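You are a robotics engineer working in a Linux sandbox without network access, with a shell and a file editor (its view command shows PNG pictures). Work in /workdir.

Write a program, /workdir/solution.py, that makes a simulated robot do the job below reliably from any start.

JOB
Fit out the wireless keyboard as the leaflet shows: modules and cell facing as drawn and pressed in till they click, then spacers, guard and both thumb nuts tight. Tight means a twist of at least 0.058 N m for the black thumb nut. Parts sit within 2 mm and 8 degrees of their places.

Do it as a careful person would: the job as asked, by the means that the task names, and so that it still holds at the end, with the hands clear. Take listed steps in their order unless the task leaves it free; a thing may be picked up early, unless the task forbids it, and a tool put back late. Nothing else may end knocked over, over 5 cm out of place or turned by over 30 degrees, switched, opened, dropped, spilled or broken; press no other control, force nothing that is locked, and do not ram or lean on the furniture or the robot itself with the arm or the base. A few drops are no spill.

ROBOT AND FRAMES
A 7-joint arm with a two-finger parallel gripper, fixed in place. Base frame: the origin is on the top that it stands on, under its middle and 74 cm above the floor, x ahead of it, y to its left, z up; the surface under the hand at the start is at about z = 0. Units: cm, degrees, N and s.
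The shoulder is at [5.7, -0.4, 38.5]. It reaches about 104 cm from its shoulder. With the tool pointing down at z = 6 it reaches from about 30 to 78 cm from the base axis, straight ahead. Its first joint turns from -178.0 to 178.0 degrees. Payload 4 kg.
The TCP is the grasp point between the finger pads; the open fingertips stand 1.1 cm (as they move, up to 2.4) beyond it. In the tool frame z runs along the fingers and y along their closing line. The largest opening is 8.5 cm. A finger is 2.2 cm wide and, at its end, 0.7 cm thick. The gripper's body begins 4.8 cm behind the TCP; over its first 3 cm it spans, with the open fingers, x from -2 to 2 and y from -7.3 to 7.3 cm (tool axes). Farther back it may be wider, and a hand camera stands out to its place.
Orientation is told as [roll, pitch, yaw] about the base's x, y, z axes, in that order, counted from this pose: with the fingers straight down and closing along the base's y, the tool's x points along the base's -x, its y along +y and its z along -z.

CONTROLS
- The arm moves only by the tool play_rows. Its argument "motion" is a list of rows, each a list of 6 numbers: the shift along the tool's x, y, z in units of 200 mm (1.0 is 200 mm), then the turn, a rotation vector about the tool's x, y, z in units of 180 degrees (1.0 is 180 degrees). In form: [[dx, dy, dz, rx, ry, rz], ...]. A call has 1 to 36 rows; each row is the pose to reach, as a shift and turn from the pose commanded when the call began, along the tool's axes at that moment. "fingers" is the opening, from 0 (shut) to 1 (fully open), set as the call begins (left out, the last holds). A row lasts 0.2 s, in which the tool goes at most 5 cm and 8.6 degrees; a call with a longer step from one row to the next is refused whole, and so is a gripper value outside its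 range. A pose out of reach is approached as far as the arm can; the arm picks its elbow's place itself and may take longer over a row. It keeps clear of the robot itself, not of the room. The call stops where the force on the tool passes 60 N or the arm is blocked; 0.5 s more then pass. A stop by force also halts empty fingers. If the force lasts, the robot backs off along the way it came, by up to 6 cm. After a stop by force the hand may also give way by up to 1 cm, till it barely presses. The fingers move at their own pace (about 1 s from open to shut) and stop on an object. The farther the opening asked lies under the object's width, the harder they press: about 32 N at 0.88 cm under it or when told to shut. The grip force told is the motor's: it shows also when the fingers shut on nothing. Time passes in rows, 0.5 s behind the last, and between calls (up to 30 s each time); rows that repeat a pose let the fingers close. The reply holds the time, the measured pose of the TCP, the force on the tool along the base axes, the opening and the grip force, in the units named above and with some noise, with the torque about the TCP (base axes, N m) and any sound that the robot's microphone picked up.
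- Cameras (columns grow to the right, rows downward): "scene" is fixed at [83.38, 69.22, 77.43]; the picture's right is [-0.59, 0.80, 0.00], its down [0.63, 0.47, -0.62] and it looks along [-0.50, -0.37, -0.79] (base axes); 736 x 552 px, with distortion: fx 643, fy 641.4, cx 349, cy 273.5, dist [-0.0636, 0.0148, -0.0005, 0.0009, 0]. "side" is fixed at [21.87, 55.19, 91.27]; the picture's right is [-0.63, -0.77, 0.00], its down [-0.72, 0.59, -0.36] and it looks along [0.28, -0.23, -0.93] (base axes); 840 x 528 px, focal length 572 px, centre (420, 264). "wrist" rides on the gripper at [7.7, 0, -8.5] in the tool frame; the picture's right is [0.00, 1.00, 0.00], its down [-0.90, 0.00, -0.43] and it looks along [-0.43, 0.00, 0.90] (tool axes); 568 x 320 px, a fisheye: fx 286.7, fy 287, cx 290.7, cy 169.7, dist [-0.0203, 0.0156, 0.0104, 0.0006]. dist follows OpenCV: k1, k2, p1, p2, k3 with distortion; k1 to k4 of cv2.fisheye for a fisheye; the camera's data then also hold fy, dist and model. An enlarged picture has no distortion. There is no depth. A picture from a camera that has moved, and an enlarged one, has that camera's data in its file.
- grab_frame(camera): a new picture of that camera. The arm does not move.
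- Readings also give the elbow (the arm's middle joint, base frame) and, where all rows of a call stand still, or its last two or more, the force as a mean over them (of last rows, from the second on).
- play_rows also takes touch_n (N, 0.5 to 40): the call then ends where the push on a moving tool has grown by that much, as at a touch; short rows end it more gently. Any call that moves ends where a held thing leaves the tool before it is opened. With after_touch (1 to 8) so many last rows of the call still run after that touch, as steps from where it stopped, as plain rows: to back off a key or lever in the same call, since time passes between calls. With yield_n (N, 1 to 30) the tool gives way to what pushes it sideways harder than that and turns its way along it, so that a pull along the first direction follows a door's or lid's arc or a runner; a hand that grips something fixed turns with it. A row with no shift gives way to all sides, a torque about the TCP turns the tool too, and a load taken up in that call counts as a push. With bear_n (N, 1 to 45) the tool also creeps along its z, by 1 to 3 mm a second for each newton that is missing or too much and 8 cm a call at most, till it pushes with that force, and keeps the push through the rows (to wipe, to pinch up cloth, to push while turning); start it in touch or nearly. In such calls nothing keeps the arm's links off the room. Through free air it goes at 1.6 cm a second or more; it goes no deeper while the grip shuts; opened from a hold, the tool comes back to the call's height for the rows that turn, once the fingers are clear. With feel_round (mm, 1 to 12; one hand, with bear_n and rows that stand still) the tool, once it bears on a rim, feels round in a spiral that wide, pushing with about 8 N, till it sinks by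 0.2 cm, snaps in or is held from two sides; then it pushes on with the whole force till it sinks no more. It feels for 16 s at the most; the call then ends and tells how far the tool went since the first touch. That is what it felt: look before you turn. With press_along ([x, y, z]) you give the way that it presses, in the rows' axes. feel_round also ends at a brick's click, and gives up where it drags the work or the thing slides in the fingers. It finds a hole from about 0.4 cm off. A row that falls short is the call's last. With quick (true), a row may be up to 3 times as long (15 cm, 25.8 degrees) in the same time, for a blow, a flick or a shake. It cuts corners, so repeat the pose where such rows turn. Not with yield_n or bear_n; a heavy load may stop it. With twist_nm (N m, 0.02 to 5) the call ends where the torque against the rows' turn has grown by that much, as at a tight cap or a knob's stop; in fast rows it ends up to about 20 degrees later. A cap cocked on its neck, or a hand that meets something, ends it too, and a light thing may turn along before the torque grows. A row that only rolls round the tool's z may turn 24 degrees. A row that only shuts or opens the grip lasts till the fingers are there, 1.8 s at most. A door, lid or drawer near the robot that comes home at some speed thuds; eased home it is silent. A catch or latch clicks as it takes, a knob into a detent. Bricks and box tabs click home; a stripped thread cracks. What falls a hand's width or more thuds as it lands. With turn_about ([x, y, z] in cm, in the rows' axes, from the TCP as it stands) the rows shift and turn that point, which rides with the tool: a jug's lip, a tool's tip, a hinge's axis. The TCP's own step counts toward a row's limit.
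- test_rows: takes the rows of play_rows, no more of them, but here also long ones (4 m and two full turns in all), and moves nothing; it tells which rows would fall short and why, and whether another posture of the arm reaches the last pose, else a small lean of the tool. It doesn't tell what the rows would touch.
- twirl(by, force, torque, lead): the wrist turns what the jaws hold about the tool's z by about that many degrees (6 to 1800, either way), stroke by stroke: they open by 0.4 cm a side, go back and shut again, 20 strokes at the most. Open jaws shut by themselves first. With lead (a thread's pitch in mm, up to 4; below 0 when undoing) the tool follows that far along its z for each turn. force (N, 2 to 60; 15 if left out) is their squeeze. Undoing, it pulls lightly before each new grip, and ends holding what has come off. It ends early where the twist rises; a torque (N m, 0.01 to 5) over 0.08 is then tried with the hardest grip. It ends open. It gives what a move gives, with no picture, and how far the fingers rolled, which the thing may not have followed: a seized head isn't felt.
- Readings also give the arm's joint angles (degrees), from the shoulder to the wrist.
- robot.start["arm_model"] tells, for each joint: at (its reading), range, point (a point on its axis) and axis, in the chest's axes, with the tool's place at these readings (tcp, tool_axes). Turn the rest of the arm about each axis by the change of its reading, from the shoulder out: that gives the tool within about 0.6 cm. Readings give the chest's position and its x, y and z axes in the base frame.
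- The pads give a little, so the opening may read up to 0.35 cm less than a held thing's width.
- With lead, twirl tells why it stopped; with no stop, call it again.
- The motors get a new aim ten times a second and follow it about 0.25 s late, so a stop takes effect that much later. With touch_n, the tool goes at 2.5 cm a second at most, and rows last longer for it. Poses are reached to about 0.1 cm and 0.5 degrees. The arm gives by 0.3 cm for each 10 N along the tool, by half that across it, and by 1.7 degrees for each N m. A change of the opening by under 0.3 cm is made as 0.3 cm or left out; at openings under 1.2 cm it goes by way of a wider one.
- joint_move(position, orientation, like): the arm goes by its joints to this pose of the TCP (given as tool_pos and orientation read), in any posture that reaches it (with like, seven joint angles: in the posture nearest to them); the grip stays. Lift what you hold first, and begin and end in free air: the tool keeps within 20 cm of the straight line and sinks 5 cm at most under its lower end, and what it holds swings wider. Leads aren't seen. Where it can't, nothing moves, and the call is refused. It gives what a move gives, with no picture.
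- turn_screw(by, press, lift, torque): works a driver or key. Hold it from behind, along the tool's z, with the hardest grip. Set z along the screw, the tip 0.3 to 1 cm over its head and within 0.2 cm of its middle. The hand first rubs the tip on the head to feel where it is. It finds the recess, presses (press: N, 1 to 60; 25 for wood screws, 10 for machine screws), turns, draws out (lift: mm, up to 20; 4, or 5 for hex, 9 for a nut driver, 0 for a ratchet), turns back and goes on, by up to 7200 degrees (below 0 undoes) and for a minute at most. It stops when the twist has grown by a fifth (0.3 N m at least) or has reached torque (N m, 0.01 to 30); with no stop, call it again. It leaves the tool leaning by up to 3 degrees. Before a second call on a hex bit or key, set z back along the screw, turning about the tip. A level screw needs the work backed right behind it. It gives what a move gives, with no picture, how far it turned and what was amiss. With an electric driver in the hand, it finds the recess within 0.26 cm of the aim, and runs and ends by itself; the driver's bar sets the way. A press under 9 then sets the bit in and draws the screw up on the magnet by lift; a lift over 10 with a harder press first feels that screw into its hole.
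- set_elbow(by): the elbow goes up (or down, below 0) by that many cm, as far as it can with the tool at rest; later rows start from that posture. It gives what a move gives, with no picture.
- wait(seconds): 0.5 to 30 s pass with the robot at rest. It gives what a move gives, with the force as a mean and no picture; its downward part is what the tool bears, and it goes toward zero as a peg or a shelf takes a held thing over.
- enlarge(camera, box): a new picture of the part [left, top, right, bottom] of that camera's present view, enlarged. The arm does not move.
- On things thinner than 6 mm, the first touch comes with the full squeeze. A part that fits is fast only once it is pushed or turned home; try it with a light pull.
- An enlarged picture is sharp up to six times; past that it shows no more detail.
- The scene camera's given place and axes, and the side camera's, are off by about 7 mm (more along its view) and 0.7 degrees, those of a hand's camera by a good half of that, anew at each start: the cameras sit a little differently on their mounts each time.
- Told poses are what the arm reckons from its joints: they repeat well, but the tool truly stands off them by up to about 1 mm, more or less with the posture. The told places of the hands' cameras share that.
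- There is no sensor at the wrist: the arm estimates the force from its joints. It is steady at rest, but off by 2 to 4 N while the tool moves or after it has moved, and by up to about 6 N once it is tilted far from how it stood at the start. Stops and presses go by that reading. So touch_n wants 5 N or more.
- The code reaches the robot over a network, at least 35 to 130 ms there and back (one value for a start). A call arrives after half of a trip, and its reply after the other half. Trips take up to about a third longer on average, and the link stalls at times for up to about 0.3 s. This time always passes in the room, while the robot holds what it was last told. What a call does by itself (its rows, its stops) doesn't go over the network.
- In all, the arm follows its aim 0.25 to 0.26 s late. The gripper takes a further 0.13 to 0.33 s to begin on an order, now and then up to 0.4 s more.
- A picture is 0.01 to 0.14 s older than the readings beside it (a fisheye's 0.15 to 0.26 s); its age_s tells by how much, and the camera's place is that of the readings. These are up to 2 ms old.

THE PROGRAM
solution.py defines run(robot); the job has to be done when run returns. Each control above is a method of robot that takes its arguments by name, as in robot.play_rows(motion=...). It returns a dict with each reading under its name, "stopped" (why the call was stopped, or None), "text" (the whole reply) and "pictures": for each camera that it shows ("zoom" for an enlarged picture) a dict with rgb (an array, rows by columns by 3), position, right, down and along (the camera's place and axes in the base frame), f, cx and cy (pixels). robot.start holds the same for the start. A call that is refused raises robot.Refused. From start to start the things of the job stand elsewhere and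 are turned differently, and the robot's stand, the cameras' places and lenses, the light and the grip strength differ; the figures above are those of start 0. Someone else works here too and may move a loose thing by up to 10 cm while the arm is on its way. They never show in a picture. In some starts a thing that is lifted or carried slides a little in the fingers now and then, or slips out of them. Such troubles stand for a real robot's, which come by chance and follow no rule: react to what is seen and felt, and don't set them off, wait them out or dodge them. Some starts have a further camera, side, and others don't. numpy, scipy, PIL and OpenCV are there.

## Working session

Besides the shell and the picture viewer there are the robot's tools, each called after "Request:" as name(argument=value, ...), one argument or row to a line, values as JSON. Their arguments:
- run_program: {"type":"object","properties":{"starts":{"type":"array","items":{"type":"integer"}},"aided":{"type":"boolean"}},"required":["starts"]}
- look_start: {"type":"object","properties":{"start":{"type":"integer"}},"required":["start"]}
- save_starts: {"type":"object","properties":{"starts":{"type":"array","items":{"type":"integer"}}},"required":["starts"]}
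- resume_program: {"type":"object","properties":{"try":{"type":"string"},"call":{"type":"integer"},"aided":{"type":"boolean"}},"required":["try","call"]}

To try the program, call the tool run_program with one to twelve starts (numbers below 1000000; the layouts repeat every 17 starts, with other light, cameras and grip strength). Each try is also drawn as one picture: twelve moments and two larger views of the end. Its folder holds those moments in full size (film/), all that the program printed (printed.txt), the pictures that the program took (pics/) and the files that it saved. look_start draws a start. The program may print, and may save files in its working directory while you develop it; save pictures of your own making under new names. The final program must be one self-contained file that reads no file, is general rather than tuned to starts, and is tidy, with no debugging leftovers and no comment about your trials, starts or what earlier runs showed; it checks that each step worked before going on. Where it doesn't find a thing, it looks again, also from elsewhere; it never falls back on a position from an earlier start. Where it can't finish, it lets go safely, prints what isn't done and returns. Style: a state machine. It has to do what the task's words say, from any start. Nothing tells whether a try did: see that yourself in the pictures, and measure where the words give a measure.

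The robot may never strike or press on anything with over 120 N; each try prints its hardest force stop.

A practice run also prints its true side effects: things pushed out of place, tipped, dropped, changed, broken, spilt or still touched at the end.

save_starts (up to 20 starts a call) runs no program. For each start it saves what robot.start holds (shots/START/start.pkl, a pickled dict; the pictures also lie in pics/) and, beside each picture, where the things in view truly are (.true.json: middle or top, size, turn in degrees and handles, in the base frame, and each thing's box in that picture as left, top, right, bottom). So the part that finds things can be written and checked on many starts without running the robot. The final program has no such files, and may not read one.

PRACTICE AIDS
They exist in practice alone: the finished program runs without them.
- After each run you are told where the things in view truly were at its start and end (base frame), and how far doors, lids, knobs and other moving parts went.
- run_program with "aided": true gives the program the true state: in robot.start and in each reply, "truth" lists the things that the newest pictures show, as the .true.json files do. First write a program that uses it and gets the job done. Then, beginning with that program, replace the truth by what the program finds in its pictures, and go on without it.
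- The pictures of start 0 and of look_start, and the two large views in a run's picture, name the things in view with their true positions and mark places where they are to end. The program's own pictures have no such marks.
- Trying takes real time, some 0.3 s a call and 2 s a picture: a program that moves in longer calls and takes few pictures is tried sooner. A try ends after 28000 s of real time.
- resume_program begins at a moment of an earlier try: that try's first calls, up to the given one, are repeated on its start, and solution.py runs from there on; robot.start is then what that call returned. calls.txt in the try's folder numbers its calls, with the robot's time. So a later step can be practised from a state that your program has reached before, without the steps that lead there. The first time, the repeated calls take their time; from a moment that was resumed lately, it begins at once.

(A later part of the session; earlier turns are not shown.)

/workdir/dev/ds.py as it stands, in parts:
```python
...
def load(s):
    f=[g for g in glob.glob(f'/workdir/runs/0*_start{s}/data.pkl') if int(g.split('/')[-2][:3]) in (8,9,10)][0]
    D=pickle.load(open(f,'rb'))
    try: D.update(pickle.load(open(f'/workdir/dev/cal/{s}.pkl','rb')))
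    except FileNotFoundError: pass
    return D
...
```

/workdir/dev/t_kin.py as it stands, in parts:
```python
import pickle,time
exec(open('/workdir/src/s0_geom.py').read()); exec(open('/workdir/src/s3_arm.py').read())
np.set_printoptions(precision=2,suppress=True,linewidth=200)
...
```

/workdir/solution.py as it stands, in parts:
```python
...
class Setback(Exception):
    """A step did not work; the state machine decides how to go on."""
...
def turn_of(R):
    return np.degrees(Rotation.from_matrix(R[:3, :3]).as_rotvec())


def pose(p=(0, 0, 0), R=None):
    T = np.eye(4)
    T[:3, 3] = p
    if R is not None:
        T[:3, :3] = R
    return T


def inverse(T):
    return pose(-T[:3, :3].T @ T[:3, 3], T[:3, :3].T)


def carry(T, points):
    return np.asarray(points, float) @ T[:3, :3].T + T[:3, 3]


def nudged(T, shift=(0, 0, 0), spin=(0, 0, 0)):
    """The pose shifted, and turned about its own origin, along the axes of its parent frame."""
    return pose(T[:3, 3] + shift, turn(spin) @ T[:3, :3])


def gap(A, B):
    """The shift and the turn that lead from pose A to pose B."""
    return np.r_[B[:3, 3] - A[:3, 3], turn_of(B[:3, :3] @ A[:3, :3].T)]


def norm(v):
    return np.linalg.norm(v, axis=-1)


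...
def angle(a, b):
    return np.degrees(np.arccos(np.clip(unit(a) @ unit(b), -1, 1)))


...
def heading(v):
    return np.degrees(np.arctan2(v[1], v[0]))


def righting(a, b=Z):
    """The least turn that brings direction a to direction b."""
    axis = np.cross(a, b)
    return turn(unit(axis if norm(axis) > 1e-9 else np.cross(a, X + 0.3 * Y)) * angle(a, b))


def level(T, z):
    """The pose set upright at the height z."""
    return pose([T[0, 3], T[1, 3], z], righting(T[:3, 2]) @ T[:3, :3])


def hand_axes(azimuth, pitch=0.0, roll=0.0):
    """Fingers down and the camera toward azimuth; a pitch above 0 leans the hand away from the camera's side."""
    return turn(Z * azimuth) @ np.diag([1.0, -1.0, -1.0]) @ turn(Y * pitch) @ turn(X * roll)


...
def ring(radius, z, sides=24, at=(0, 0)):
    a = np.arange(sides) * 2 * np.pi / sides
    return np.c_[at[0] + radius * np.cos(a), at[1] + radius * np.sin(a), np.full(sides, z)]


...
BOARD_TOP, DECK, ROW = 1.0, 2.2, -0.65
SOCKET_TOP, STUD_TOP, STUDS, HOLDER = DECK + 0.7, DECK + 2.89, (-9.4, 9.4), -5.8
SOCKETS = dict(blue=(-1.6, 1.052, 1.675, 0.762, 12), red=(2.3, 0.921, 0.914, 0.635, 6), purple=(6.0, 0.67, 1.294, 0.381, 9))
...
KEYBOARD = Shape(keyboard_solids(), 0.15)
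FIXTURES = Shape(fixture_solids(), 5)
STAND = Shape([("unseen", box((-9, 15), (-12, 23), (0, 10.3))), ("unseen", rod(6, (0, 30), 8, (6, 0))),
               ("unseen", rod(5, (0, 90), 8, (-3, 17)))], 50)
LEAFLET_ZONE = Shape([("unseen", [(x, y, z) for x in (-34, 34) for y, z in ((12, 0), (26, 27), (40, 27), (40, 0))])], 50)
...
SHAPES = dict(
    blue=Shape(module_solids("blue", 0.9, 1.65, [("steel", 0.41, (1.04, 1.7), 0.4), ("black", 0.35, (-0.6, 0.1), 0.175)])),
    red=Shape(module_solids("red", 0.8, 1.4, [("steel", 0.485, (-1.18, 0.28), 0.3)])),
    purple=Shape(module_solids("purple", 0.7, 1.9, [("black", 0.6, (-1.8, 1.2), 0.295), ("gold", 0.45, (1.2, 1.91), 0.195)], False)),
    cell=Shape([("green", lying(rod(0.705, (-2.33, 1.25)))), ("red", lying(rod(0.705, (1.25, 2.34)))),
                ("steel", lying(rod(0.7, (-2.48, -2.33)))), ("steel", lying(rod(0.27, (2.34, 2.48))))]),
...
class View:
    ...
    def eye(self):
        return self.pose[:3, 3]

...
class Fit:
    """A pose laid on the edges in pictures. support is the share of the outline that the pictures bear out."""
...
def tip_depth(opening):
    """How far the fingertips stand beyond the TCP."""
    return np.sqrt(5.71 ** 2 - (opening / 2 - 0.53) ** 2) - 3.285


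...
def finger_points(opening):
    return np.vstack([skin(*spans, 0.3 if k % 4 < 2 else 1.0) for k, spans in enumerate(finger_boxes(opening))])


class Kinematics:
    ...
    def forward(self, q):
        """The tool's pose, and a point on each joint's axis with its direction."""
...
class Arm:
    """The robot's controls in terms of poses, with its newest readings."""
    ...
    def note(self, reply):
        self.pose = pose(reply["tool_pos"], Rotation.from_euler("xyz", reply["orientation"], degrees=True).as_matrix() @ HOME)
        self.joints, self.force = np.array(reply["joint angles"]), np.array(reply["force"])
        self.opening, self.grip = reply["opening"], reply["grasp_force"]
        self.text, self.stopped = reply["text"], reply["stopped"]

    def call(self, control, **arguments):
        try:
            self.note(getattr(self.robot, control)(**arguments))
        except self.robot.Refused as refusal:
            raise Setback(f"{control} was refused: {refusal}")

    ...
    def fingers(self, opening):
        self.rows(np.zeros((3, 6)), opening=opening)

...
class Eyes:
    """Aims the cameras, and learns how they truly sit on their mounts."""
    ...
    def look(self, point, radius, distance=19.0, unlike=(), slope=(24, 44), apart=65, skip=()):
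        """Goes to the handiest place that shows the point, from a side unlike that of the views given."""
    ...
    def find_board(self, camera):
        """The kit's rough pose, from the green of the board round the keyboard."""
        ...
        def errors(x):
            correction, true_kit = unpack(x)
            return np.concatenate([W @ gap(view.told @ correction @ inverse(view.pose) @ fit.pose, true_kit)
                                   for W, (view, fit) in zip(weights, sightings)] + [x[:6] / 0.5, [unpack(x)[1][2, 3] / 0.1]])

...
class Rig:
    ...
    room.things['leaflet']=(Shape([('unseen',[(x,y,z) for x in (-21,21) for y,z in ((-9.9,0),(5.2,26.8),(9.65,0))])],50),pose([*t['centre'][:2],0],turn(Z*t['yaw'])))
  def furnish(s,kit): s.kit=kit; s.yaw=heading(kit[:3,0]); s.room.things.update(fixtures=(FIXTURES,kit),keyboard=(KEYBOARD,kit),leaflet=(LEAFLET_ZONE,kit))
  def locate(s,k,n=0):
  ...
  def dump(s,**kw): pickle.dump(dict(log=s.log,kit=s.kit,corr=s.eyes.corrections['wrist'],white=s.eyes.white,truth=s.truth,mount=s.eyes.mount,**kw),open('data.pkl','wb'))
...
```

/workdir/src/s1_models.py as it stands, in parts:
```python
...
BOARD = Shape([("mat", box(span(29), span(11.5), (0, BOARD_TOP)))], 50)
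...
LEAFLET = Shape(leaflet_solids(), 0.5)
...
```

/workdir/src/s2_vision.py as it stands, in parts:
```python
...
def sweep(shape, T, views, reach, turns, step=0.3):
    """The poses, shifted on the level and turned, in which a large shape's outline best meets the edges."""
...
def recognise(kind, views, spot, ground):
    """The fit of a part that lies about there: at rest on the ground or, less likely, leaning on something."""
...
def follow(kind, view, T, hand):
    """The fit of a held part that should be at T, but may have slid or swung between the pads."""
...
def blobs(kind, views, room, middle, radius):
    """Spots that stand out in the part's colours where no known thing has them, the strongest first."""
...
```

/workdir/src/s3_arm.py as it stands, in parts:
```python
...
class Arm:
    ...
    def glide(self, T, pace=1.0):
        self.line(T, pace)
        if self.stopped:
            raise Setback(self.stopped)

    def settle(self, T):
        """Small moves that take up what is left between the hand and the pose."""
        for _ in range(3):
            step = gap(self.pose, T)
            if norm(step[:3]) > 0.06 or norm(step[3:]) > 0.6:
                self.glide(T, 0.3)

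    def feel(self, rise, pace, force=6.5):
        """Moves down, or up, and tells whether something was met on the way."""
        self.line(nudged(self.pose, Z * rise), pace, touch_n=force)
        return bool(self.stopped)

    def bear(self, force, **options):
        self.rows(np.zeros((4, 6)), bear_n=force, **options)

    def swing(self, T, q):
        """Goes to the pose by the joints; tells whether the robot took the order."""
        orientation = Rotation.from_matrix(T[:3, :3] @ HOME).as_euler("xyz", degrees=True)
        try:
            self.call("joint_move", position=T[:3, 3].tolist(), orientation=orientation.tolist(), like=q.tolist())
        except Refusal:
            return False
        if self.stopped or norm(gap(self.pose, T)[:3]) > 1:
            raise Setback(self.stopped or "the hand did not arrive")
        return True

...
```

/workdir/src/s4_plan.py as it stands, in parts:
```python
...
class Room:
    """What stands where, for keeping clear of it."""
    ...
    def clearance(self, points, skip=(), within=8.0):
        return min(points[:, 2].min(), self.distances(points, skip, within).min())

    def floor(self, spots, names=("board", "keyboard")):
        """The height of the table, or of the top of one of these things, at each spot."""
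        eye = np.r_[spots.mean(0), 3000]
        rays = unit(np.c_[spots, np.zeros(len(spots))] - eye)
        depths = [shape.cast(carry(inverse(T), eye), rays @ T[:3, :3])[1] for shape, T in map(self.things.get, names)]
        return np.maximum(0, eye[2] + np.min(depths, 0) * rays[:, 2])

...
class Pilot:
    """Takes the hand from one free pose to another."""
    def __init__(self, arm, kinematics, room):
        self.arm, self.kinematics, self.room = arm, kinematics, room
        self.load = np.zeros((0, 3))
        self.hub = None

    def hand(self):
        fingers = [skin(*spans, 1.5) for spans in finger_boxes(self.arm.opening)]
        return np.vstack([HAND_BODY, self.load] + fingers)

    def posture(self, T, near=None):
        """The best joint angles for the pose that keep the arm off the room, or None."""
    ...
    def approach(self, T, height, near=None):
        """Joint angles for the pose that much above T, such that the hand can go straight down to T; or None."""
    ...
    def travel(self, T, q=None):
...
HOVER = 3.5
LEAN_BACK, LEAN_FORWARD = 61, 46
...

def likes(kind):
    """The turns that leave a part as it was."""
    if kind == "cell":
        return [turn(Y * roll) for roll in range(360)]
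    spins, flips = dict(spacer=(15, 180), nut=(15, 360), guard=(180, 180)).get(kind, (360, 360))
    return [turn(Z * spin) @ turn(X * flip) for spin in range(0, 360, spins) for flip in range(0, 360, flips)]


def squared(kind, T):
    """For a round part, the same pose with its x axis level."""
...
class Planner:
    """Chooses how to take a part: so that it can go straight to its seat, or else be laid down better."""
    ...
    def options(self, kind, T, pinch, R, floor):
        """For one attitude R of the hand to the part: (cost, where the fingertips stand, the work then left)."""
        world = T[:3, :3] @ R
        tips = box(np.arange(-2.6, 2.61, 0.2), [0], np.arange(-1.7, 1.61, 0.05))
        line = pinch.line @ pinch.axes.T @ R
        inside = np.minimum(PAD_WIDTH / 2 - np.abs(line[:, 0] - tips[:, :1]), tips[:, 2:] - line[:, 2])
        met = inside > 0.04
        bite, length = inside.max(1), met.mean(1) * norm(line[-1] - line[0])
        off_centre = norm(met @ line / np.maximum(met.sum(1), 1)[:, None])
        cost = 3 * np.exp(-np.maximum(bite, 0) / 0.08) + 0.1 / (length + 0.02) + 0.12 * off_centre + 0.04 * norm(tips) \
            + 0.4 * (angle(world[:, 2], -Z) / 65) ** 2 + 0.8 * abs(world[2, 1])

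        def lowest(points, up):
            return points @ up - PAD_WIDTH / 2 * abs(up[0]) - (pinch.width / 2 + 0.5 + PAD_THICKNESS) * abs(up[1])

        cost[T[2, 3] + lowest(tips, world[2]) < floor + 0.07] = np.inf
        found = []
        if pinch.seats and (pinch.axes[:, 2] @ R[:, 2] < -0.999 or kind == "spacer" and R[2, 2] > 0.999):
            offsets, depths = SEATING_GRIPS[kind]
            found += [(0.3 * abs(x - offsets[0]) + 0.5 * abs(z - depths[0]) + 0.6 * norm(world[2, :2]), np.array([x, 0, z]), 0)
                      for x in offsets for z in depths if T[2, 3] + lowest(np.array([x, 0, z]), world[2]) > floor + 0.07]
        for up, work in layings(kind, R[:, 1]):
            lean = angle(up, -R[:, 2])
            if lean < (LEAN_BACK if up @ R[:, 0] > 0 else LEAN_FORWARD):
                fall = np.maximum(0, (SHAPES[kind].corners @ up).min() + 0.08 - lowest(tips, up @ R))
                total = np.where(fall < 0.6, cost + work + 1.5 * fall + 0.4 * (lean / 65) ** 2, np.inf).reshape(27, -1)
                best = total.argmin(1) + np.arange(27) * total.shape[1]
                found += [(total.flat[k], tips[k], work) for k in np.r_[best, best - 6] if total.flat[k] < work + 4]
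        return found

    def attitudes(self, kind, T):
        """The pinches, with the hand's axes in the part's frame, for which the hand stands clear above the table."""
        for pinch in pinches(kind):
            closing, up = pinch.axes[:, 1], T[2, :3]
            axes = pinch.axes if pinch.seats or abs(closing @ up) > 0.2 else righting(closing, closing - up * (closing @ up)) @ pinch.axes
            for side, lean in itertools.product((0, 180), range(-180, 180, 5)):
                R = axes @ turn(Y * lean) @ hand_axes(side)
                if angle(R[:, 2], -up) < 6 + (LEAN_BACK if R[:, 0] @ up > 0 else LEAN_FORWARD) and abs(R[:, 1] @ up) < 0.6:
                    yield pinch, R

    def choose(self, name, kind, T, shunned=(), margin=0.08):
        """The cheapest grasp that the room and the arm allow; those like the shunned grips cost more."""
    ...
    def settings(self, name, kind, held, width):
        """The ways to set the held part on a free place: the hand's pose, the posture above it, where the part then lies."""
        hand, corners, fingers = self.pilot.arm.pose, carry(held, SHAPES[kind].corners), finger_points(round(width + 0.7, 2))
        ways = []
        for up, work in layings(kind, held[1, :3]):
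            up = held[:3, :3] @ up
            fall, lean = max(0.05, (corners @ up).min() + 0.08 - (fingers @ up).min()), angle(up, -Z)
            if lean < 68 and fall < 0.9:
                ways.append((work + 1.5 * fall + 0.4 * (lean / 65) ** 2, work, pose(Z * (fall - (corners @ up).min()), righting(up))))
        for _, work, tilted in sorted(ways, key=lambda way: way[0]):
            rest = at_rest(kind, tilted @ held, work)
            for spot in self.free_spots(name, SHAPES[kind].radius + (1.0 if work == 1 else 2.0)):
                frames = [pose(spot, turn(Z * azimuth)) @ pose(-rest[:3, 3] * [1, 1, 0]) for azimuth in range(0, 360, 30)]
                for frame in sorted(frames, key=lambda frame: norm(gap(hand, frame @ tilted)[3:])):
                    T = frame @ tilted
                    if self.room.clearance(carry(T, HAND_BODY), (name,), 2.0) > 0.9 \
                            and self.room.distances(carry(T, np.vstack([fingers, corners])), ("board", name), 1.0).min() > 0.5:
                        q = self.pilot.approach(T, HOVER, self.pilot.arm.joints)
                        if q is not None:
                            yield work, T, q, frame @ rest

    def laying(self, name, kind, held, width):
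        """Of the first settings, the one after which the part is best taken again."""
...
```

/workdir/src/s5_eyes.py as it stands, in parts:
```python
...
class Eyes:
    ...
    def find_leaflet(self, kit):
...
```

```bash
cd /workdir; python - <<'EOF'
def sub(path, old, new):
    s=open(path).read(); assert s.count(old)==1,(path,old,s.count(old)); open(path,'w').write(s.replace(old,new))
p='src/s4_plan.py'
sub(p,'''def likes(kind):''','''def strain(R, up):
    """The cost of the hand's lean, steep where its body or its camera nears the table; infinite beyond that."""
    share = angle(R[:, 2], -up) / (LEAN_BACK if R[:, 0] @ up > 0 else LEAN_FORWARD)
    return 0.3 * share ** 2 + 0.2 * share ** 8 if share < 1.1 else np.inf


def likes(kind):''')
sub(p,'''0.4 * (angle(world[:, 2], -Z) / 65) ** 2 + 0.8''','''strain(world, Z) + 0.8''')
sub(p,'''            lean = angle(up, -R[:, 2])
            if lean < (LEAN_BACK if up @ R[:, 0] > 0 else LEAN_FORWARD):
''','''            if strain(R, up) < 0.51:
''')
sub(p,'''cost + work + 1.5 * fall + 0.4 * (lean / 65) ** 2, np.inf)''','''cost + work + 1.5 * fall + 1.3 * strain(R, up), np.inf)''')
sub(p,'''if angle(R[:, 2], -up) < 6 + (LEAN_BACK if R[:, 0] @ up > 0 else LEAN_FORWARD) and abs''','''if strain(R, up) < np.inf and abs''')
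sub(p,'''            fall, lean = max(0.05, (corners @ up).min() + 0.08 - (fingers @ up).min()), angle(up, -Z)
            if lean < 68 and fall < 0.9:
                ways.append((work + 1.5 * fall + 0.4 * (lean / 65) ** 2, work, pose(Z * (fall - (corners @ up).min()), righting(up))))
''','''            fall = max(0.05, (corners @ up).min() + 0.08 - (fingers @ up).min())
            cost = work + 1.5 * fall + 0.5 * strain(np.eye(3), up)
            if cost < np.inf and fall < 0.9:
                ways.append((cost, work, pose(Z * (fall - (corners @ up).min()), righting(up))))
''')
sub(p,'''    def floor(self, spots, names=("board", "keyboard")):
        """The height of the table, or of the top of one of these things, at each spot."""
''','''    def floor(self, spots, names):
        """The height of the table, or of the top of one of these things, at each spot."""
''')
sub(p,'''for shape, T in map(self.things.get, names)]''','''for name, (shape, T) in self.things.items() if name in names]''')
sub(p,'''        self.load = np.zeros((0, 3))
        self.hub = None
''','''        self.load, self.hub = np.zeros((0, 3)), None
''')
EOF
cat > src/s6_job.py <<'EOF'


# ---------------------------------------------------------------- finding the parts

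class Finder:
    """Looks for loose parts and enters them in the room."""
    AREAS = [(-22, 0), (22, 0), (0, 0), (-22, -20), (22, -20), (-36, 14), (36, 14), (0, -22), (-44, -6), (44, -6)]

    def __init__(self, eyes, room):
        self.eyes, self.room = eyes, room

    def ground(self, spot):
        return np.median(self.room.floor(ring(0.6, 0, 9, spot[:2])[:, :2], ("board", "fixtures", "keyboard", "guard")))

    def taken(self, spot, within):
        return any(norm(T[:3, 3] - spot) < within for name, (_, T) in self.room.things.items() if name in PART_NAMES)

    def examine(self, step, spot):
        """Looks closely at a spot; tells whether the part lies there."""
        views, fits = self.eyes.look(spot, 4.2), []
        if len(views) < 2:
            return False
        seeds = [point for _, point in blobs(step.kind, views, self.room, spot, 4) if norm(point - spot) < 3][:1] or [spot]
        for seed in seeds:
            fits.append(recognise(step.kind, views, seed, self.ground(seed)))
            if len(seeds) < 3 and norm(fits[-1].pose[:2, 3] - seed[:2]) > 0.6:
                seeds.append(fits[-1].pose[:3, 3])
        fit = max(fits, key=lambda fit: fit.credit * (not self.taken(fit.pose[:3, 3], 0.9)))
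        note(f"examine {step.name}: credit {fit.credit:.2f} support {fit.support:.2f} tilt {angle(fit.pose[:3, 2], Z):.0f} yaw {heading(fit.pose[:3, 0]):.0f}", fit.pose[:3, 3], len(fits))  #dbg
        if fit.credit < 0.55 or self.taken(fit.pose[:3, 3], 0.9):
            return False
        corners = carry(fit.pose, SHAPES[step.kind].corners)
        sunk = (self.room.floor(corners[:, :2], ("board",)) - corners[:, 2]).max()
        self.room.things[step.name] = SHAPES[step.kind], squared(step.kind, nudged(fit.pose, Z * sunk * (0 < sunk < 0.25)))
        return True

    def search(self, steps, middle, radius, tries=4):
        """Surveys an area, then examines the likeliest spots for each part; tells whether all were found."""
        views = self.eyes.look(middle, radius, 2 * radius)
        for step in steps if views else ():
            spots = [spot for _, spot in blobs(step.kind, views, self.room, middle, radius) if not self.taken(spot, 1.2)]
            any(self.examine(step, spot) for spot in spots[:tries])
        return all(step.name in self.room.things for step in steps)

    def find(self, step, last_seen):
        """Looks where the part was last seen, then round there, then all over the work place."""
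        kit = self.room.things["board"][1]
        if step.kind == "guard":
            return self.find_guard(kit @ pose([0, 8.5, 0]) if last_seen is None else level(last_seen, 0))
        if last_seen is not None:
            spot = np.r_[last_seen[:2, 3], self.ground(last_seen[:3, 3]) + 0.7]
            if self.examine(step, spot) or self.search([step], spot, 13, 3):
                return True
        areas = sorted(self.AREAS, key=lambda area: np.hypot(area[0] - 8 * step.side, area[1]))
        return any(self.search([step], carry(kit, [*area, BOARD_TOP]), 19) for area in areas)

    def find_guard(self, near):
        shape, kit = SHAPES["guard"], self.room.things["board"][1]
        anywhere = range(-90, 90, 3), (1.85, 1.15, 0.15, 3.2, 4.3, 5.2)
        for start, reach, (turns, heights) in [(near, 1.5, (range(-4, 5, 2), (1.85,))), (near, 11, anywhere)] \
                + [(kit @ pose([x, 0, 0]), 14, anywhere) for x in (0, -22, 22)]:
            views = self.eyes.look(start[:3, 3] + Z * 2, 11 + reach, 24 + 1.5 * reach)
            fits = [Fit(shape, guess, views, (8, 6, 4, 3, 2), (1, 1, 0.5, 3, 3, 2)) for height in heights if views
                    for guess in sweep(shape, nudged(start, Z * height), views, (reach, reach), turns)]
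            best = max(fits, key=lambda fit: fit.support, default=None)
            if best and reach > 2 and best.support > 0.4:
                views = self.eyes.look(best.pose[:3, 3], 12.5, 26)
                best = views and Fit(shape, best.pose, views, (8, 6, 4, 3, 2), (1, 1, 0.5, 3, 3, 2))
            if best: note(f"guard support {best.support:.2f}", gap(kit, best.pose))  #dbg
            if best and best.support > 0.6:
                flat = angle(best.pose[:3, 2], Z) < 2
                self.room.things["guard"] = shape, level(best.pose, best.pose[2, 3]) if flat else best.pose
                return True
        return False


# ---------------------------------------------------------------- the job

# A step's seat is the part's final pose in the kit's frame; entry is how far above that it first meets the keyboard.
Step = collections.namedtuple("Step", "name kind seat entry side")
STEPS = [Step(f"{paint} module", paint, pose([x, ROW, SOCKET_TOP + 0.33]), 0.55, -1) for paint, (x, *_) in SOCKETS.items()] \
    + [Step("cell", "cell", pose([HOLDER, ROW, DECK + 0.86]), 1.25, -1)] \
    + [Step(f"{side} spacer", "spacer", pose([x, ROW, DECK + 1.0]), 2.89, 1) for side, x in zip(("left", "right"), STUDS)] \
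    + [Step("guard", "guard", pose([0, ROW, DECK + 2.15]), 0.89, 0)] \
    + [Step(f"{side} thumb nut", "nut", pose([x, ROW, DECK + 3.18]), 0.59, 1) for side, x in zip(("left", "right"), STUDS)]
PART_NAMES = [step.name for step in STEPS]
CLICKING = (*SOCKETS, "cell")
PITCH_MM, TIGHT_NM = 0.7, 0.1
MOST_SETBACKS, MOST_PICKS = 10, 14


class Job:
    """The state machine. Each state is a method that returns the next one; a Setback leads to recover."""

    def __init__(self, robot):
        self.arm, self.room = Arm(robot), Room()
        self.pilot = Pilot(self.arm, Kinematics(robot.start), self.room)
        self.eyes = Eyes(robot, self.arm, self.pilot, self.room)
        self.planner, self.finder = Planner(self.pilot, self.room), Finder(self.eyes, self.room)
        self.cameras = itertools.cycle([camera for camera in ("scene", "side") if camera in self.eyes.lenses])
        self.todo, self.kit, self.ready = list(STEPS), None, False
        self.held, self.width, self.last_seen, self.placed = None, 0, None, None
        self.setbacks, self.picks, self.shunned, self.clicks = 0, 0, [], 0

    def run(self):
        state = self.find_kit
        while state:
            note(f"== {state.__name__} {self.todo[0].name if self.todo else ''} t={self.arm.reply['t']:.0f}")  #dbg
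            try:
                state = state()
            except Setback as setback:
                print(f"{state.__name__}: {setback}")
                self.setbacks += 1
                state = self.recover if self.setbacks <= MOST_SETBACKS else self.finish

    @property
    def step(self):
        return self.todo[0]

    @property
    def shape(self):
        return SHAPES[self.step.kind]

    # -------- getting to know the place

    def find_kit(self):
        self.furnish(self.eyes.find_board(next(self.cameras)))
        self.room.things["leaflet"] = LEAFLET_ZONE, self.kit
        self.arm.glide(nudged(self.arm.pose, Z * max(0, 37 - self.arm.pose[2, 3])), 3)
        above = self.kit @ pose([0, -4, 36], hand_axes(-90))
        self.pilot.hub = self.pilot.posture(nudged(above, -8 * Z))
        self.pilot.travel(above)
        return self.calibrate

    def furnish(self, kit):
        self.kit = kit
        self.room.things.update(board=(BOARD, kit), fixtures=(FIXTURES, kit), keyboard=(KEYBOARD, kit))

    def calibrate(self):
        self.furnish(self.eyes.calibrate(self.kit))
        self.room.things["leaflet"] = LEAFLET, self.eyes.find_leaflet(self.kit)
        self.ready, self.setbacks = True, 0
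        note("kit", self.kit[:3, 3], heading(self.kit[:3, 0]))  #dbg
        return self.survey

    def survey(self):
        self.finder.find(next(step for step in STEPS if step.kind == "guard"), None)
        for side in (1, -1):
            self.finder.search([step for step in STEPS if step.side == side], carry(self.kit, [22 * side, 0, BOARD_TOP]), 19)
        return self.begin_step

    def begin_step(self):
        if not self.todo:
            return self.finish
        self.setbacks, self.picks, self.shunned, self.last_seen, self.clicks = 0, 0, [], None, self.arm.clicks
        return self.pick if self.step.name in self.room.things else self.locate

    def locate(self):
        self.room.things.pop(self.step.name, None)
        if not self.finder.find(self.step, self.last_seen):
            self.setbacks += 3
            raise Setback(f"the {self.step.name} was not found")
        self.placed = self.room.things[self.step.name][1]
        aside, above, tilt = self.misfit(self.placed)
        if aside < 0.3 and tilt < 12 and -0.3 < above < self.step.entry + 0.15:
            return self.take_nut if self.step.kind == "nut" else self.press_home
        return self.pick

    # -------- handling a part

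    def pick(self):
        name, kind = self.step.name, self.step.kind
        self.last_seen = T = self.room.things[name][1]
        self.picks += 1
        if self.picks > MOST_PICKS:
            return self.finish
        grasp = self.planner.choose(name, kind, T, self.shunned) or self.planner.choose(name, kind, T, self.shunned, -0.1)
        if grasp is None:
            raise Setback(f"there is no room to grip the {name}")
        note(f"grasp width {grasp.width:.1f} open {grasp.opening:.1f} lean {angle((T @ grasp.grip)[:3, 2], -Z):.0f} work {grasp.work:.1f} cost {grasp.cost:.2f}")  #dbg
        self.arm.fingers(grasp.opening)
        self.pilot.travel(nudged(T @ grasp.grip, Z * HOVER), grasp.posture)
        fit = Fit(self.shape, T, [self.snap(T)], (14, 10, 6, 4, 3, 2), (0.15, 0.15, 0.02, 0.3, 0.3, 2))
        note(f"hover support {fit.support:.2f}", gap(T, fit.pose))  #dbg
        if fit.support < 0.4 or norm(gap(T, fit.pose)[:3]) > 0.3:
            raise Setback(f"the {name} is not where it was")
        T = fit.pose
        self.shunned.append(T @ grasp.grip)
        self.reach_down(T @ grasp.grip, grasp)
        self.arm.fingers(0)
        note("shut", self.arm.opening, self.arm.reply["grasp_force"])  #dbg
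        if abs(self.arm.opening - grasp.width) > 0.3:
            self.arm.fingers(grasp.opening)
            raise Setback(f"the fingers did not close on the {name} as planned")
        del self.room.things[name]
        self.hold(inverse(self.arm.pose) @ T, grasp.width)
        self.arm.glide(nudged(self.arm.pose, Z * HOVER), 0.7)
        self.measure_held()
        self.shunned.pop()
        return self.lay_down if grasp.work else self.seat

    def reach_down(self, T, grasp):
        """Lowers the open fingers round the part; where they must come close to the floor, they feel for it."""
        self.arm.settle(nudged(T, Z * HOVER))
        if self.arm.feel(0.15 - HOVER, 0.25) and self.arm.pose[2, 3] > T[2, 3] + 0.3:
            raise Setback("the fingers met something on the way down")
        shut, spread = (carry(T, finger_points(round(opening, 2))) for opening in (grasp.width, grasp.opening))
        spare = (shut[:, 2] - self.room.floor(shut[:, :2], ("board",))).min()
        growth = spread[:, 2].min() - shut[:, 2].min()
        if spare < 0.2 and self.arm.feel(-(spare + growth + 0.5), 0.08):
            note(f"floor felt; spare {spare:.2f} growth {growth:.2f} change {self.arm.pose[2, 3] - T[2, 3] + growth + spare:.2f}")  #dbg
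            T = nudged(T, Z * (self.arm.pose[2, 3] - T[2, 3] + growth + 0.05))
        self.arm.glide(T, 0.2)
        self.arm.settle(T)

    def hold(self, held, width):
        self.held, self.width = held, width
        self.pilot.load = np.zeros((0, 3)) if held is None else carry(held, self.shape.corners)

    def snap(self, T):
        view = self.eyes.snap(T[:3, 3], 20 if self.step.kind == "guard" else self.shape.radius + 1.0)
        return view

    def measure_held(self):
        if self.arm.opening < self.width - 0.35:
            raise Setback(f"the {self.step.name} has left the fingers")
        T = self.arm.pose @ self.held
        fit = follow(self.step.kind, self.snap(T), T, self.arm.pose)
        note(f"held support {fit.support:.2f}", gap(self.held, inverse(self.arm.pose) @ fit.pose))  #dbg
        if fit.support < 0.35:
            raise Setback(f"the {self.step.name} was not made out between the fingers")
        self.hold(inverse(self.arm.pose) @ fit.pose, self.width)

    def let_go(self):
        self.last_seen = self.arm.pose @ self.held
        self.arm.fingers(self.width + 0.7)
        self.hold(None, 0)
        self.arm.rest()
        self.arm.glide(nudged(self.arm.pose, Z * HOVER), 0.7)

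    def lay_down(self):
        T, q, rest = self.planner.laying(self.step.name, self.step.kind, self.held, self.width)
        self.pilot.travel(nudged(T, Z * HOVER), q)
        self.measure_held()
        lowest = min(carry(T, self.pilot.load)[:, 2].min() + 0.1, carry(T, finger_points(round(self.width, 2)))[:, 2].min() - 0.05)
        if self.arm.feel(self.kit[2, 3] + BOARD_TOP - lowest - HOVER, 0.2):
            note("touched", self.arm.pose[2, 3] - T[2, 3])  #dbg
            if self.arm.pose[2, 3] > T[2, 3] + 0.6:
                raise Setback("the place to lay the part down is not free")
        self.let_go()
        self.last_seen = rest
        return self.locate

    # -------- fitting a part

    def misfit(self, T):
        """How far the part is beside its seat and above it, and how far it is turned from it."""
        seat = self.kit @ self.step.seat
        offset = T[:3, 3] - seat[:3, 3]
        return norm(offset[:2]), offset[2], min(norm(turn_of(seat[:3, :3] @ like @ T[:3, :3].T)) for like in likes(self.step.kind, 3))

    def local_kit(self, seat):
        """The kit's pose as the hand's camera sees it from here, which takes up the arm's own small errors."""
        if self.step.kind == "guard":
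            return self.kit
        view = self.eyes.snap(seat[:3, 3], 5)
        view.masks += [(self.shape, self.arm.pose @ self.held)] + [
            self.room.things[step.name] for step in STEPS if step not in self.todo and step.kind != "guard"]
        fit = Fit(KEYBOARD, self.kit, [view], (8, 6, 4, 3, 2), (0.15, 0.15, 0.02, 0.05, 0.05, 0.2))
        change = norm(carry(fit.pose, self.step.seat[:3, 3]) - seat[:3, 3])
        note(f"keyboard support {fit.support:.2f}", carry(fit.pose, self.step.seat[:3, 3]) - seat[:3, 3])  #dbg
        return fit.pose if fit.support > 0.4 and change < 0.25 else self.kit

    def seat(self):
        name, kind, seat, entry, _ = self.step
        kit = self.kit
        for height in (HOVER, 1.0, 0.4):
            seating = self.planner.seating(name, kind, kit @ seat, entry, self.held, self.width)
            if seating is None:
                return self.lay_down
            self.placed, q = seating
            above = nudged(self.placed @ inverse(self.held), Z * (entry + height))
            if height == HOVER:
                self.pilot.travel(above, q)
                self.measure_held()
            elif height == 1.0:
                self.arm.glide(above, 0.5)
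                kit = self.local_kit(self.placed)
                self.measure_held()
            else:
                self.arm.glide(above, 0.3)
                self.arm.settle(above)
        return self.push_in

    def height(self):
        """How far the held part is above its seat."""
        return (self.arm.pose @ self.held)[2, 3] - self.placed[2, 3]

    def push_in(self):
        kind, entry = self.step.kind, self.step.entry
        touched = self.arm.feel(-self.height() - 0.35, 0.1 if entry < 1.5 else 0.15)
        note(f"touch {touched} height {self.height():.2f} entry {entry}", gap(self.placed, self.arm.pose @ self.held))  #dbg
        if kind in CLICKING:
            if self.height() > entry + 0.35 or not self.press_till_click():
                raise Setback(f"the {self.step.name} did not click")
        else:
            enough = 0.52 if kind == "nut" else 0.25
            if self.height() > enough:
                self.arm.bear(8, feel_round=2.5)
                note(f"felt round, height {self.height():.2f}", self.arm.reply["text"][-200:])  #dbg
            if self.height() > enough:
                raise Setback(f"the {self.step.name} did not go onto its stud")
        if self.arm.opening < self.width - 0.35:
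            raise Setback(f"the {self.step.name} has left the fingers")
        if kind == "nut":
            return self.tighten
        self.let_go()
        return self.check

    def press_till_click(self):
        for force in (12, 20, 25, 30):
            if self.arm.clicks == self.clicks:
                self.arm.bear(force)
                note(f"bear {force}", self.arm.pose[2, 3], self.arm.reply["force"])  #dbg
        self.arm.bear(4)
        note("eased", self.arm.pose[2, 3], self.arm.reply["force"])  #dbg
        return self.arm.clicks > self.clicks

    def above_seat(self, opening, depth):
        """Brings the fingertips over the part on its seat, and gives the pose in which they stand that deep below its origin."""
        seat = self.kit @ self.step.seat
        self.arm.fingers(opening)
        for azimuth in (-90, 90, 0, 180):
            T = seat @ pose(Z * (tip_depth(opening) - depth), hand_axes(azimuth))
            q = self.pilot.approach(T, HOVER, self.arm.joints)
            if q is not None:
                self.pilot.travel(nudged(T, Z * HOVER), q)
                self.arm.settle(nudged(T, Z * HOVER))
                return T
        raise Setback("the seat is out of reach")

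    def press_home(self):
        """Presses a part that already sits loosely on its seat with the shut fingertips."""
        if self.step.kind in CLICKING and self.arm.clicks == self.clicks:
            self.above_seat(0, -self.shape.high[2])
            self.arm.feel(-HOVER - 0.3, 0.2)
            clicked = self.press_till_click()
            self.arm.glide(nudged(self.arm.pose, Z * HOVER), 0.7)
            if not clicked:
                return self.take_again
        return self.check

    def take_again(self):
        self.setbacks += 1
        return self.pick if self.finder.find(self.step, self.room.things.pop(self.step.name)[1]) else self.locate

    def take_nut(self):
        T = self.above_seat(2.5, 0.4 - self.misfit(self.placed)[1])
        if self.arm.feel(-HOVER, 0.25) and self.arm.pose[2, 3] > T[2, 3] + 0.3:
            raise Setback("the fingers met something on the way down")
        return self.tighten

    def tighten(self):
        """Turns the nut till it is tight, and once more to make sure."""
        self.last_seen, stops = self.placed, 0
        self.hold(None, 0)
        for _ in range(7):
            self.arm.call("twirl", by=120 if stops else 720, force=15, torque=TIGHT_NM, lead=PITCH_MM)
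            stops = stops + 1 if "twist" in (self.arm.stopped or "") else 0
            note("twirl", self.arm.reply.get("fingers rolled"), self.arm.stopped, self.arm.pose[2, 3])  #dbg
            if stops == 2:
                self.arm.glide(nudged(self.arm.pose, Z * HOVER), 0.7)
                return self.check
        raise Setback(f"the {self.step.name} did not come tight")

    def check(self):
        self.room.things[self.step.name] = self.shape, self.placed
        views = [self.snap(self.placed)]
        fit = Fit(self.shape, self.placed, views, (12, 8, 6, 4, 3, 2), (0.1, 0.1, 0.3, 2, 2, 2))
        aside, above, tilt = self.misfit(fit.pose)
        note(f"check support {fit.support:.2f} aside {aside:.2f} above {above:.2f} tilt {tilt:.1f}")  #dbg
        if fit.support < 0.4 or aside > 0.2 or abs(above) > 0.2 or tilt > 7:
            raise Setback(f"the {self.step.name} does not look seated")
        self.todo.pop(0)
        return self.begin_step

    # -------- when things go wrong, and the end

    def back_off(self):
        """Lifts the hand clear; a held part that does not come along is let go."""
        if self.held is not None:
            self.last_seen = self.arm.pose @ self.held
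            if self.arm.opening < self.width - 0.35:
                self.hold(None, 0)
        if self.room.clearance(carry(self.arm.pose, self.pilot.hand())) < 2.5 and self.arm.feel(HOVER, 0.3, 12) and self.held is not None:
            self.let_go()

    def recover(self):
        if not self.ready:
            return self.find_kit
        self.back_off()
        if self.held is not None and self.arm.opening > self.width - 0.35:
            return self.lay_down
        self.hold(None, 0)
        return self.locate

    def finish(self):
        try:
            if self.ready and self.todo:
                self.back_off()
            if self.held is not None:
                self.lay_down()
            if self.pilot.hub is not None:
                self.pilot.travel(self.pilot.kinematics.forward(self.pilot.hub)[0], self.pilot.hub)
        except Setback as setback:
            print(f"finish: {setback}")
            if self.held is not None:
                self.arm.feel(-self.arm.pose[2, 3], 0.4)
                self.let_go()
        print("Not done: " + ", ".join(step.name for step in self.todo) if self.todo else "The keyboard is fitted out.")


def run(robot):
    Job(robot).run()
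def note(*items):  #dbg
    print("  ", *[np.round(i, 2) if isinstance(i, (np.ndarray, float)) else i for i in items])  #dbg
np.set_printoptions(precision=2, suppress=True, linewidth=200)  #dbg
EOF
python - <<'EOF'
def sub(path, old, new):
    s=open(path).read(); assert s.count(old)==1,(path,old,s.count(old)); open(path,'w').write(s.replace(old,new))
p='/workdir/src/s4_plan.py'
sub(p,'''def likes(kind):
    """The turns that leave a part as it was."""''','''def likes(kind, step=15):
    """The turns that leave a part as it was."""''')
sub(p,'dict(spacer=(15, 180), nut=(15, 360)','dict(spacer=(step, 180), nut=(step, 360)')
EOF
cat > dev/mk.sh <<'EOF'
cd /workdir; if [ "$1" = final ]; then cat src/s*.py | grep -v '#dbg$' > solution.py; elif [ -n "$1" ]; then cat src/s*.py dev/$1.py > solution.py; else cat src/s*.py > solution.py; fi; python -m py_compile solution.py
EOF
sh dev/mk.sh; wc -l solution.py; python -m pyflakes solution.py 2>&1 | head
```

```text
1700 solution.py
python3.13: No module named pyflakes
```

Request:
run_program(
  starts=[16],
)

```text
start 16: the program ran to its end; ended at 250 s after 148 calls; force stops 0; side effects: none; picture: runs/014_start16/film.png
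truly, at the start (base frame, cm): clear guard plate middle [42.2, 21.4, 1.9], turned 45.0 degrees; brass spacer middle [53.8, 31.3, 2.0], turned 65.0 degrees; brass spacer middle [62.5, 27.9, 2.0], turned 46.0 degrees; blue controller module middle [36.8, -2.0, 1.6], turned 94.0 degrees; red radio module middle [41.8, -4.7, 1.6], turned -50.0 degrees; purple display module middle [33.7, -7.8, 1.6], turned 166.0 degrees; green cell middle [45.9, -0.8, 1.7], turned -124.0 degrees; black thumb nut middle [67.7, 24.8, 1.7], turned -55.0 degrees; black thumb nut middle [54.4, 37.5, 1.7], turned -10.0 degrees; leaflet middle [26.3, 29.9, 13.3], turned 45.0 degrees; green kit board middle [48.2, 15.4, 1.0], turned 45.0 degrees; wireless keyboard middle [51.2, 12.5, 3.0], turned 45.0 degrees
truly, at the end (base frame, cm): clear guard plate middle [42.2, 21.4, 1.9], turned 45.0 degrees; brass spacer middle [53.8, 31.3, 2.0], turned 65.0 degrees; brass spacer middle [62.5, 27.9, 2.0], turned 46.0 degrees; blue controller module middle [36.8, -1.9, 1.6], turned 94.0 degrees; red radio module middle [41.8, -4.7, 1.6], turned -50.0 degrees; purple display module middle [33.7, -7.8, 1.6], turned 166.0 degrees; green cell middle [45.9, -0.8, 1.7], turned -124.0 degrees; black thumb nut middle [67.7, 24.8, 1.7], turned -55.0 degrees; black thumb nut middle [54.4, 37.5, 1.7], turned -10.0 degrees; wireless keyboard middle [51.2, 12.5, 3.0], turned 45.0 degrees; green kit board middle [48.2, 15.4, 1.0], turned 45.0 degrees; leaflet middle [26.3, 29.9, 13.3], turned 45.0 degrees; green plug middle [9.2, -28.3, 0.5], turned 45.0 degrees; green cable middle [12.5, -38.7, 0.3]
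89] 1
   examine blue module: credit 5.22 support 0.94 tilt 0 yaw 94 [36.87 -2.06  1.9 ] 1
   examine red module: credit 2.38 support 0.73 tilt 0 yaw -50 [41.8  -4.72  1.9 ] 1
   examine purple module: credit 4.77 support 0.91 tilt 0 yaw 166 [33.77 -7.86  1.88] 1
   examine cell: credit 3.37 support 0.75 tilt 157 yaw 56 [45.96 -0.78  1.72] 1
   == begin_step blue module t=182
   == pick blue module t=182
   grasp width 1.8 open 2.9 lean 0 work 0.0 cost 0.18
   hover support 0.95 [-0.03  0.03  0.   -0.06 -0.02 -0.02]
   shut 1.79 22.9
   held support 0.96 [-0.   -0.04 -0.03 -0.27 -0.14 -0.19]
   == seat blue module t=207
seat: there is no free way to a pose
   == recover blue module t=215
   == lay_down blue module t=215
   lay work 1 then 0.01 lean 0 [-14.    1.    1.9] 1
lay_down: there is no free way to a pose
   == recover blue module t=218
   == lay_down blue module t=218
   lay work 1 then 0.01 lean 0 [-14.    1.    1.9] 1
lay_down: there is no free way to a pose
   == recover blue module t=221
   == lay_down blue module t=221
   lay work 1 then 0.01 lean 0 [-14.    1.    1.9] 1
lay_down: there is no free way to a pose
   == recover blue module t=221
   == lay_down blue module t=221
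   lay work 1 then 0.01 lean 0 [-14.    1.    1.9] 1
lay_down: there is no free way to a pose
   == recover blue module t=221
   == lay_down blue module t=221
   lay work 1 then 0.01 lean 0 [-14.    1.    1.9] 1
lay_down: there is no free way to a pose
   == recover blue module t=221
   == lay_down blue module t=221
   lay work 1 then 0.01 lean 0 [-14.    1.    1.9] 1
lay_down: there is no free way to a pose
   == recover blue module t=221
   == lay_down blue module t=221
   lay work 1 then 0.01 lean 0 [-14.    1.    1.9] 1
lay_down: there is no free way to a pose
   == recover blue module t=221
   == lay_down blue module t=221
   lay work 1 then 0.01 lean 0 [-14.    1.    1.9] 1
lay_down: there is no free way to a pose
   == recover blue module t=221
   == lay_down blue module t=221
   lay work 1 then 0.01 lean 0 [-14.    1.    1.9] 1
lay_down: there is no free way to a pose
   == recover blue module t=221
   == lay_down blue module t=221
   lay work 1 then 0.01 lean 0 [-14.    1.    1.9] 1
lay_down: there is no free way to a pose
   == finish blue module t=221
   lay work 1 then 0.01 lean 0 [-14.    1.    1.9] 1
finish: there is no free way to a pose
Not done: blue module, red module, purple module, cell, left spacer, right spacer, guard, left thumb nut, right thumb nut
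```

```bash
cd /workdir; head -24 runs/014_start16/printed.txt | cut -c1-200; tail -22 runs/014_start16/calls.txt | cut -c1-260
```

```text
   == find_kit blue module t=0
   == calibrate blue module t=13
   kit [48.22 15.47  0.  ] 45.13
   == survey blue module t=65
   guard support 0.88 [-5.97  5.93  1.84  0.26  0.17 -0.03]
   examine left spacer: credit 1.48 support 0.91 tilt 180 yaw -44 [62.54 27.92  2.  ] 1
   examine right spacer: credit 1.23 support 0.88 tilt 180 yaw 35 [53.84 31.33  2.  ] 1
   examine left thumb nut: credit 1.71 support 0.74 tilt 0 yaw -58 [67.7  24.82  1.89] 1
   examine right thumb nut: credit 1.56 support 0.74 tilt 0 yaw -164 [54.48 37.48  1.89] 1
   examine blue module: credit 5.22 support 0.94 tilt 0 yaw 94 [36.87 -2.06  1.9 ] 1
   examine red module: credit 2.38 support 0.73 tilt 0 yaw -50 [41.8  -4.72  1.9 ] 1
   examine purple module: credit 4.77 support 0.91 tilt 0 yaw 166 [33.77 -7.86  1.88] 1
   examine cell: credit 3.37 support 0.75 tilt 157 yaw 56 [45.96 -0.78  1.72] 1
   == begin_step blue module t=182
   == pick blue module t=182
   grasp width 1.8 open 2.9 lean 0 work 0.0 cost 0.18
   hover support 0.95 [-0.03  0.03  0.   -0.06 -0.02 -0.02]
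   shut 1.79 22.9
   held support 0.96 [-0.   -0.04 -0.03 -0.27 -0.14 -0.19]
   == seat blue module t=207
seat: there is no free way to a pose
   == recover blue module t=215
   == lay_down blue module t=215
   lay work 1 then 0.01 lean 0 [-14.    1.    1.9] 1
99 193.4 s joint_move
100 194.5 s wait
101 194.6 s enlarge
102 195.8 s play_rows
103 196.8 s play_rows
104 200.4 s play_rows
105 201.6 s play_rows
106 202.6 s play_rows
107 204.3 s play_rows
108 206.1 s play_rows
109 207.2 s wait
110 207.3 s enlarge
111 210.3 s joint_move
112 211.5 s joint_move
113 213.7 s joint_move
114 214.7 s joint_move
115 217.6 s joint_move
116 220.9 s joint_move
117 245.8 s play_rows
118 247.2 s play_rows
119 248.3 s wait
120 250.1 s play_rows
```

```bash
cd /workdir; python - <<'EOF'
def sub(path, old, new):
    s=open(path).read(); assert s.count(old)==1,(path,old,s.count(old)); open(path,'w').write(s.replace(old,new))
sub('src/s3_arm.py','''        except Refusal:
''','''        except Refusal as refusal:  #dbg
            print("   ", str(refusal)[:300])  #dbg
            return False  #dbg
        except Refusal:
''')
sub('src/s6_job.py','''            note(f"== {state.__name__} {self.todo[0].name if self.todo else ''} t={self.arm.reply['t']:.0f}")  #dbg
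''','''            keep(self, state)  #dbg
''')
sub('src/s6_job.py','''        state = self.find_kit
        while state:''','''        state = self.find_kit
        state = getattr(self, "first", state)  #dbg
        while state:''')
s=open('src/s6_job.py').read(); s=s[:s.index('def note(')]; open('src/s6_job.py','w').write(s)
open('dev/dbg.py','w').write('''
import pickle, time
np.set_printoptions(precision=2, suppress=True, linewidth=200)
LOG = []
def note(*items):
    LOG.append("   " + " ".join(str(np.round(i, 2) if isinstance(i, (np.ndarray, float)) else i) for i in items))
KEPT, CALLS = [], [0]
NAMED = dict(SHAPES, LEAFLET=LEAFLET, ZONE=LEAFLET_ZONE, STAND=STAND, BOARD=BOARD, FIXTURES=FIXTURES, KEYBOARD=KEYBOARD)
PLAIN = lambda job: {k: v for k, v in vars(job).items() if k not in ("arm", "room", "pilot", "eyes", "planner", "finder", "cameras", "todo", "first")}
def keep(job, state):
    note(f"== [{len(KEPT)}] call {CALLS[0]} {state.__name__} {job.todo[0].name if job.todo else ''} t={job.arm.reply['t']:.0f}")
    KEPT.append(pickle.dumps(dict(call=CALLS[0], state=state.__name__, todo=len(job.todo), plain=PLAIN(job), hub=job.pilot.hub, clicks=job.arm.clicks, reply={k: v for k, v in job.arm.reply.items() if k != "pictures"},
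        eyes=(job.eyes.corrections, job.eyes.white, job.eyes.mount), things={n: ([k for k, v in NAMED.items() if v is s][0], T) for n, (s, T) in job.room.things.items()})))
_print = print
def print(*a):
    _print(*a) if not str(a[0]).startswith(" ") else None; LOG.append("!! " + " ".join(map(str, a)))
SHOTS = []
class Counting:
    def __init__(self, robot, start):
        self.robot, self.start, self.Refused = robot, start, robot.Refused
    def __getattr__(self, name):
        def call(**kw):
            CALLS[0] += 1
            r = getattr(self.robot, name)(**kw)
            if name == "enlarge":
                p = dict(r["pictures"]["zoom"]); p["rgb"] = cv2.imencode(".jpg", p["rgb"], [1, 98])[1]
                SHOTS.append(dict(call=CALLS[0], pic=p, tool=JOB[0].arm.pose, opening=JOB[0].arm.opening, truth=r.get("truth"), cam=kw["camera"])); note(f"(pic {len(SHOTS) - 1})")
            return r
        return call
JOB = [None]
RESUME = None
def run(robot):
    start = robot.start
    if RESUME:
        start = pickle.loads(RESUME[0]); S = pickle.loads(RESUME[1])
        for c in start["pictures"].values(): c["rgb"] = np.zeros(c["rgb"], np.uint8)
    JOB[0] = job = Job(Counting(robot, start))
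    if RESUME:
        vars(job).update(S["plain"]); job.todo = STEPS[len(STEPS) - S["todo"]:]; job.pilot.hub = S["hub"]; job.arm.note(S["reply"]); job.arm.clicks = S["clicks"]; job.arm.still = False
        job.eyes.corrections, job.eyes.white, job.eyes.mount = S["eyes"]; job.room.things.update({n: (NAMED[k], T) for n, (k, T) in S["things"].items()})
        job.hold(job.held, job.width); job.first = getattr(job, S["state"]); CALLS[0] = S["call"]
        if len(RESUME) > 2: job.todo = job.todo[:RESUME[2]]
    try:
        job.run()
    finally:
        slim = dict(start, pictures={k: dict(v, rgb=v["rgb"].shape) for k, v in start["pictures"].items()})
        pickle.dump((pickle.dumps(slim), KEPT), open("states.pkl", "wb")); pickle.dump(SHOTS, open("shots.pkl", "wb"))
        open("log.txt", "w").write("\\n".join(LOG).replace("\\n   (pic", " (pic") + "\\n")
''')
open('dev/resume.py','w').write('''import sys,pickle,glob,subprocess
run=glob.glob(f'/workdir/runs/{sys.argv[1]}*')[0]; start,K=pickle.load(open(run+'/states.pkl','rb')); k=K[int(sys.argv[2])]
subprocess.run(['sh','/workdir/dev/mk.sh'])
open('/workdir/solution.py','a').write(f'RESUME = ({start!r}, {k!r}'+(f', {sys.argv[3]}' if len(sys.argv)>3 else '')+')\\n')
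S=pickle.loads(k); print(run.split('/')[-1],'call',S['call'],S['state'])
''')
EOF
cat > dev/mk.sh <<'EOF'
cd /workdir; if [ "$1" = final ]; then cat src/s*.py | grep -v '#dbg$' > solution.py; else cat src/s*.py dev/dbg.py $1 > solution.py; fi; python -m py_compile solution.py
EOF
sh dev/mk.sh; ls runs/014_start16/pics | tail -3
```

```text
123_zoom.png
133_zoom.json
133_zoom.png
```

Request:
run_program(
  starts=[16],
)

```text
start 16: the program ran to its end; ended at 250 s after 150 calls; force stops 0; side effects: none; picture: runs/015_start16/film.png
truly, at the start (base frame, cm): clear guard plate middle [42.2, 21.4, 1.9], turned 45.0 degrees; brass spacer middle [53.8, 31.3, 2.0], turned 65.0 degrees; brass spacer middle [62.5, 27.9, 2.0], turned 46.0 degrees; blue controller module middle [36.8, -2.0, 1.6], turned 94.0 degrees; red radio module middle [41.8, -4.7, 1.6], turned -50.0 degrees; purple display module middle [33.7, -7.8, 1.6], turned 166.0 degrees; green cell middle [45.9, -0.8, 1.7], turned -124.0 degrees; black thumb nut middle [67.7, 24.8, 1.7], turned -55.0 degrees; black thumb nut middle [54.4, 37.5, 1.7], turned -10.0 degrees; leaflet middle [26.3, 29.9, 13.3], turned 45.0 degrees; green kit board middle [48.2, 15.4, 1.0], turned 45.0 degrees; wireless keyboard middle [51.2, 12.5, 3.0], turned 45.0 degrees
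truly, at the end (base frame, cm): clear guard plate middle [42.2, 21.4, 1.9], turned 45.0 degrees; brass spacer middle [53.8, 31.3, 2.0], turned 65.0 degrees; brass spacer middle [62.5, 27.9, 2.0], turned 46.0 degrees; blue controller module middle [36.7, -2.0, 1.6], turned 94.0 degrees; red radio module middle [41.8, -4.7, 1.6], turned -50.0 degrees; purple display module middle [33.7, -7.8, 1.6], turned 166.0 degrees; green cell middle [45.9, -0.8, 1.7], turned -124.0 degrees; black thumb nut middle [67.7, 24.8, 1.7], turned -55.0 degrees; black thumb nut middle [54.4, 37.5, 1.7], turned -10.0 degrees; wireless keyboard middle [51.2, 12.5, 3.0], turned 45.0 degrees; green kit board middle [48.2, 15.4, 1.0], turned 45.0 degrees; leaflet middle [26.3, 29.9, 13.3], turned 45.0 degrees; green plug middle [9.2, -28.3, 0.5], turned 45.0 degrees; green cable middle [12.5, -38.7, 0.3]
seat: there is no free way to a pose
lay_down: there is no free way to a pose
lay_down: there is no free way to a pose
lay_down: there is no free way to a pose
lay_down: there is no free way to a pose
lay_down: there is no free way to a pose
lay_down: there is no free way to a pose
lay_down: there is no free way to a pose
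lay_down: there is no free way to a pose
lay_down: there is no free way to a pose
lay_down: there is no free way to a pose
finish: there is no free way to a pose
Not done: blue module, red module, purple module, cell, left spacer, right spacer, guard, left thumb nut, right thumb nut
```

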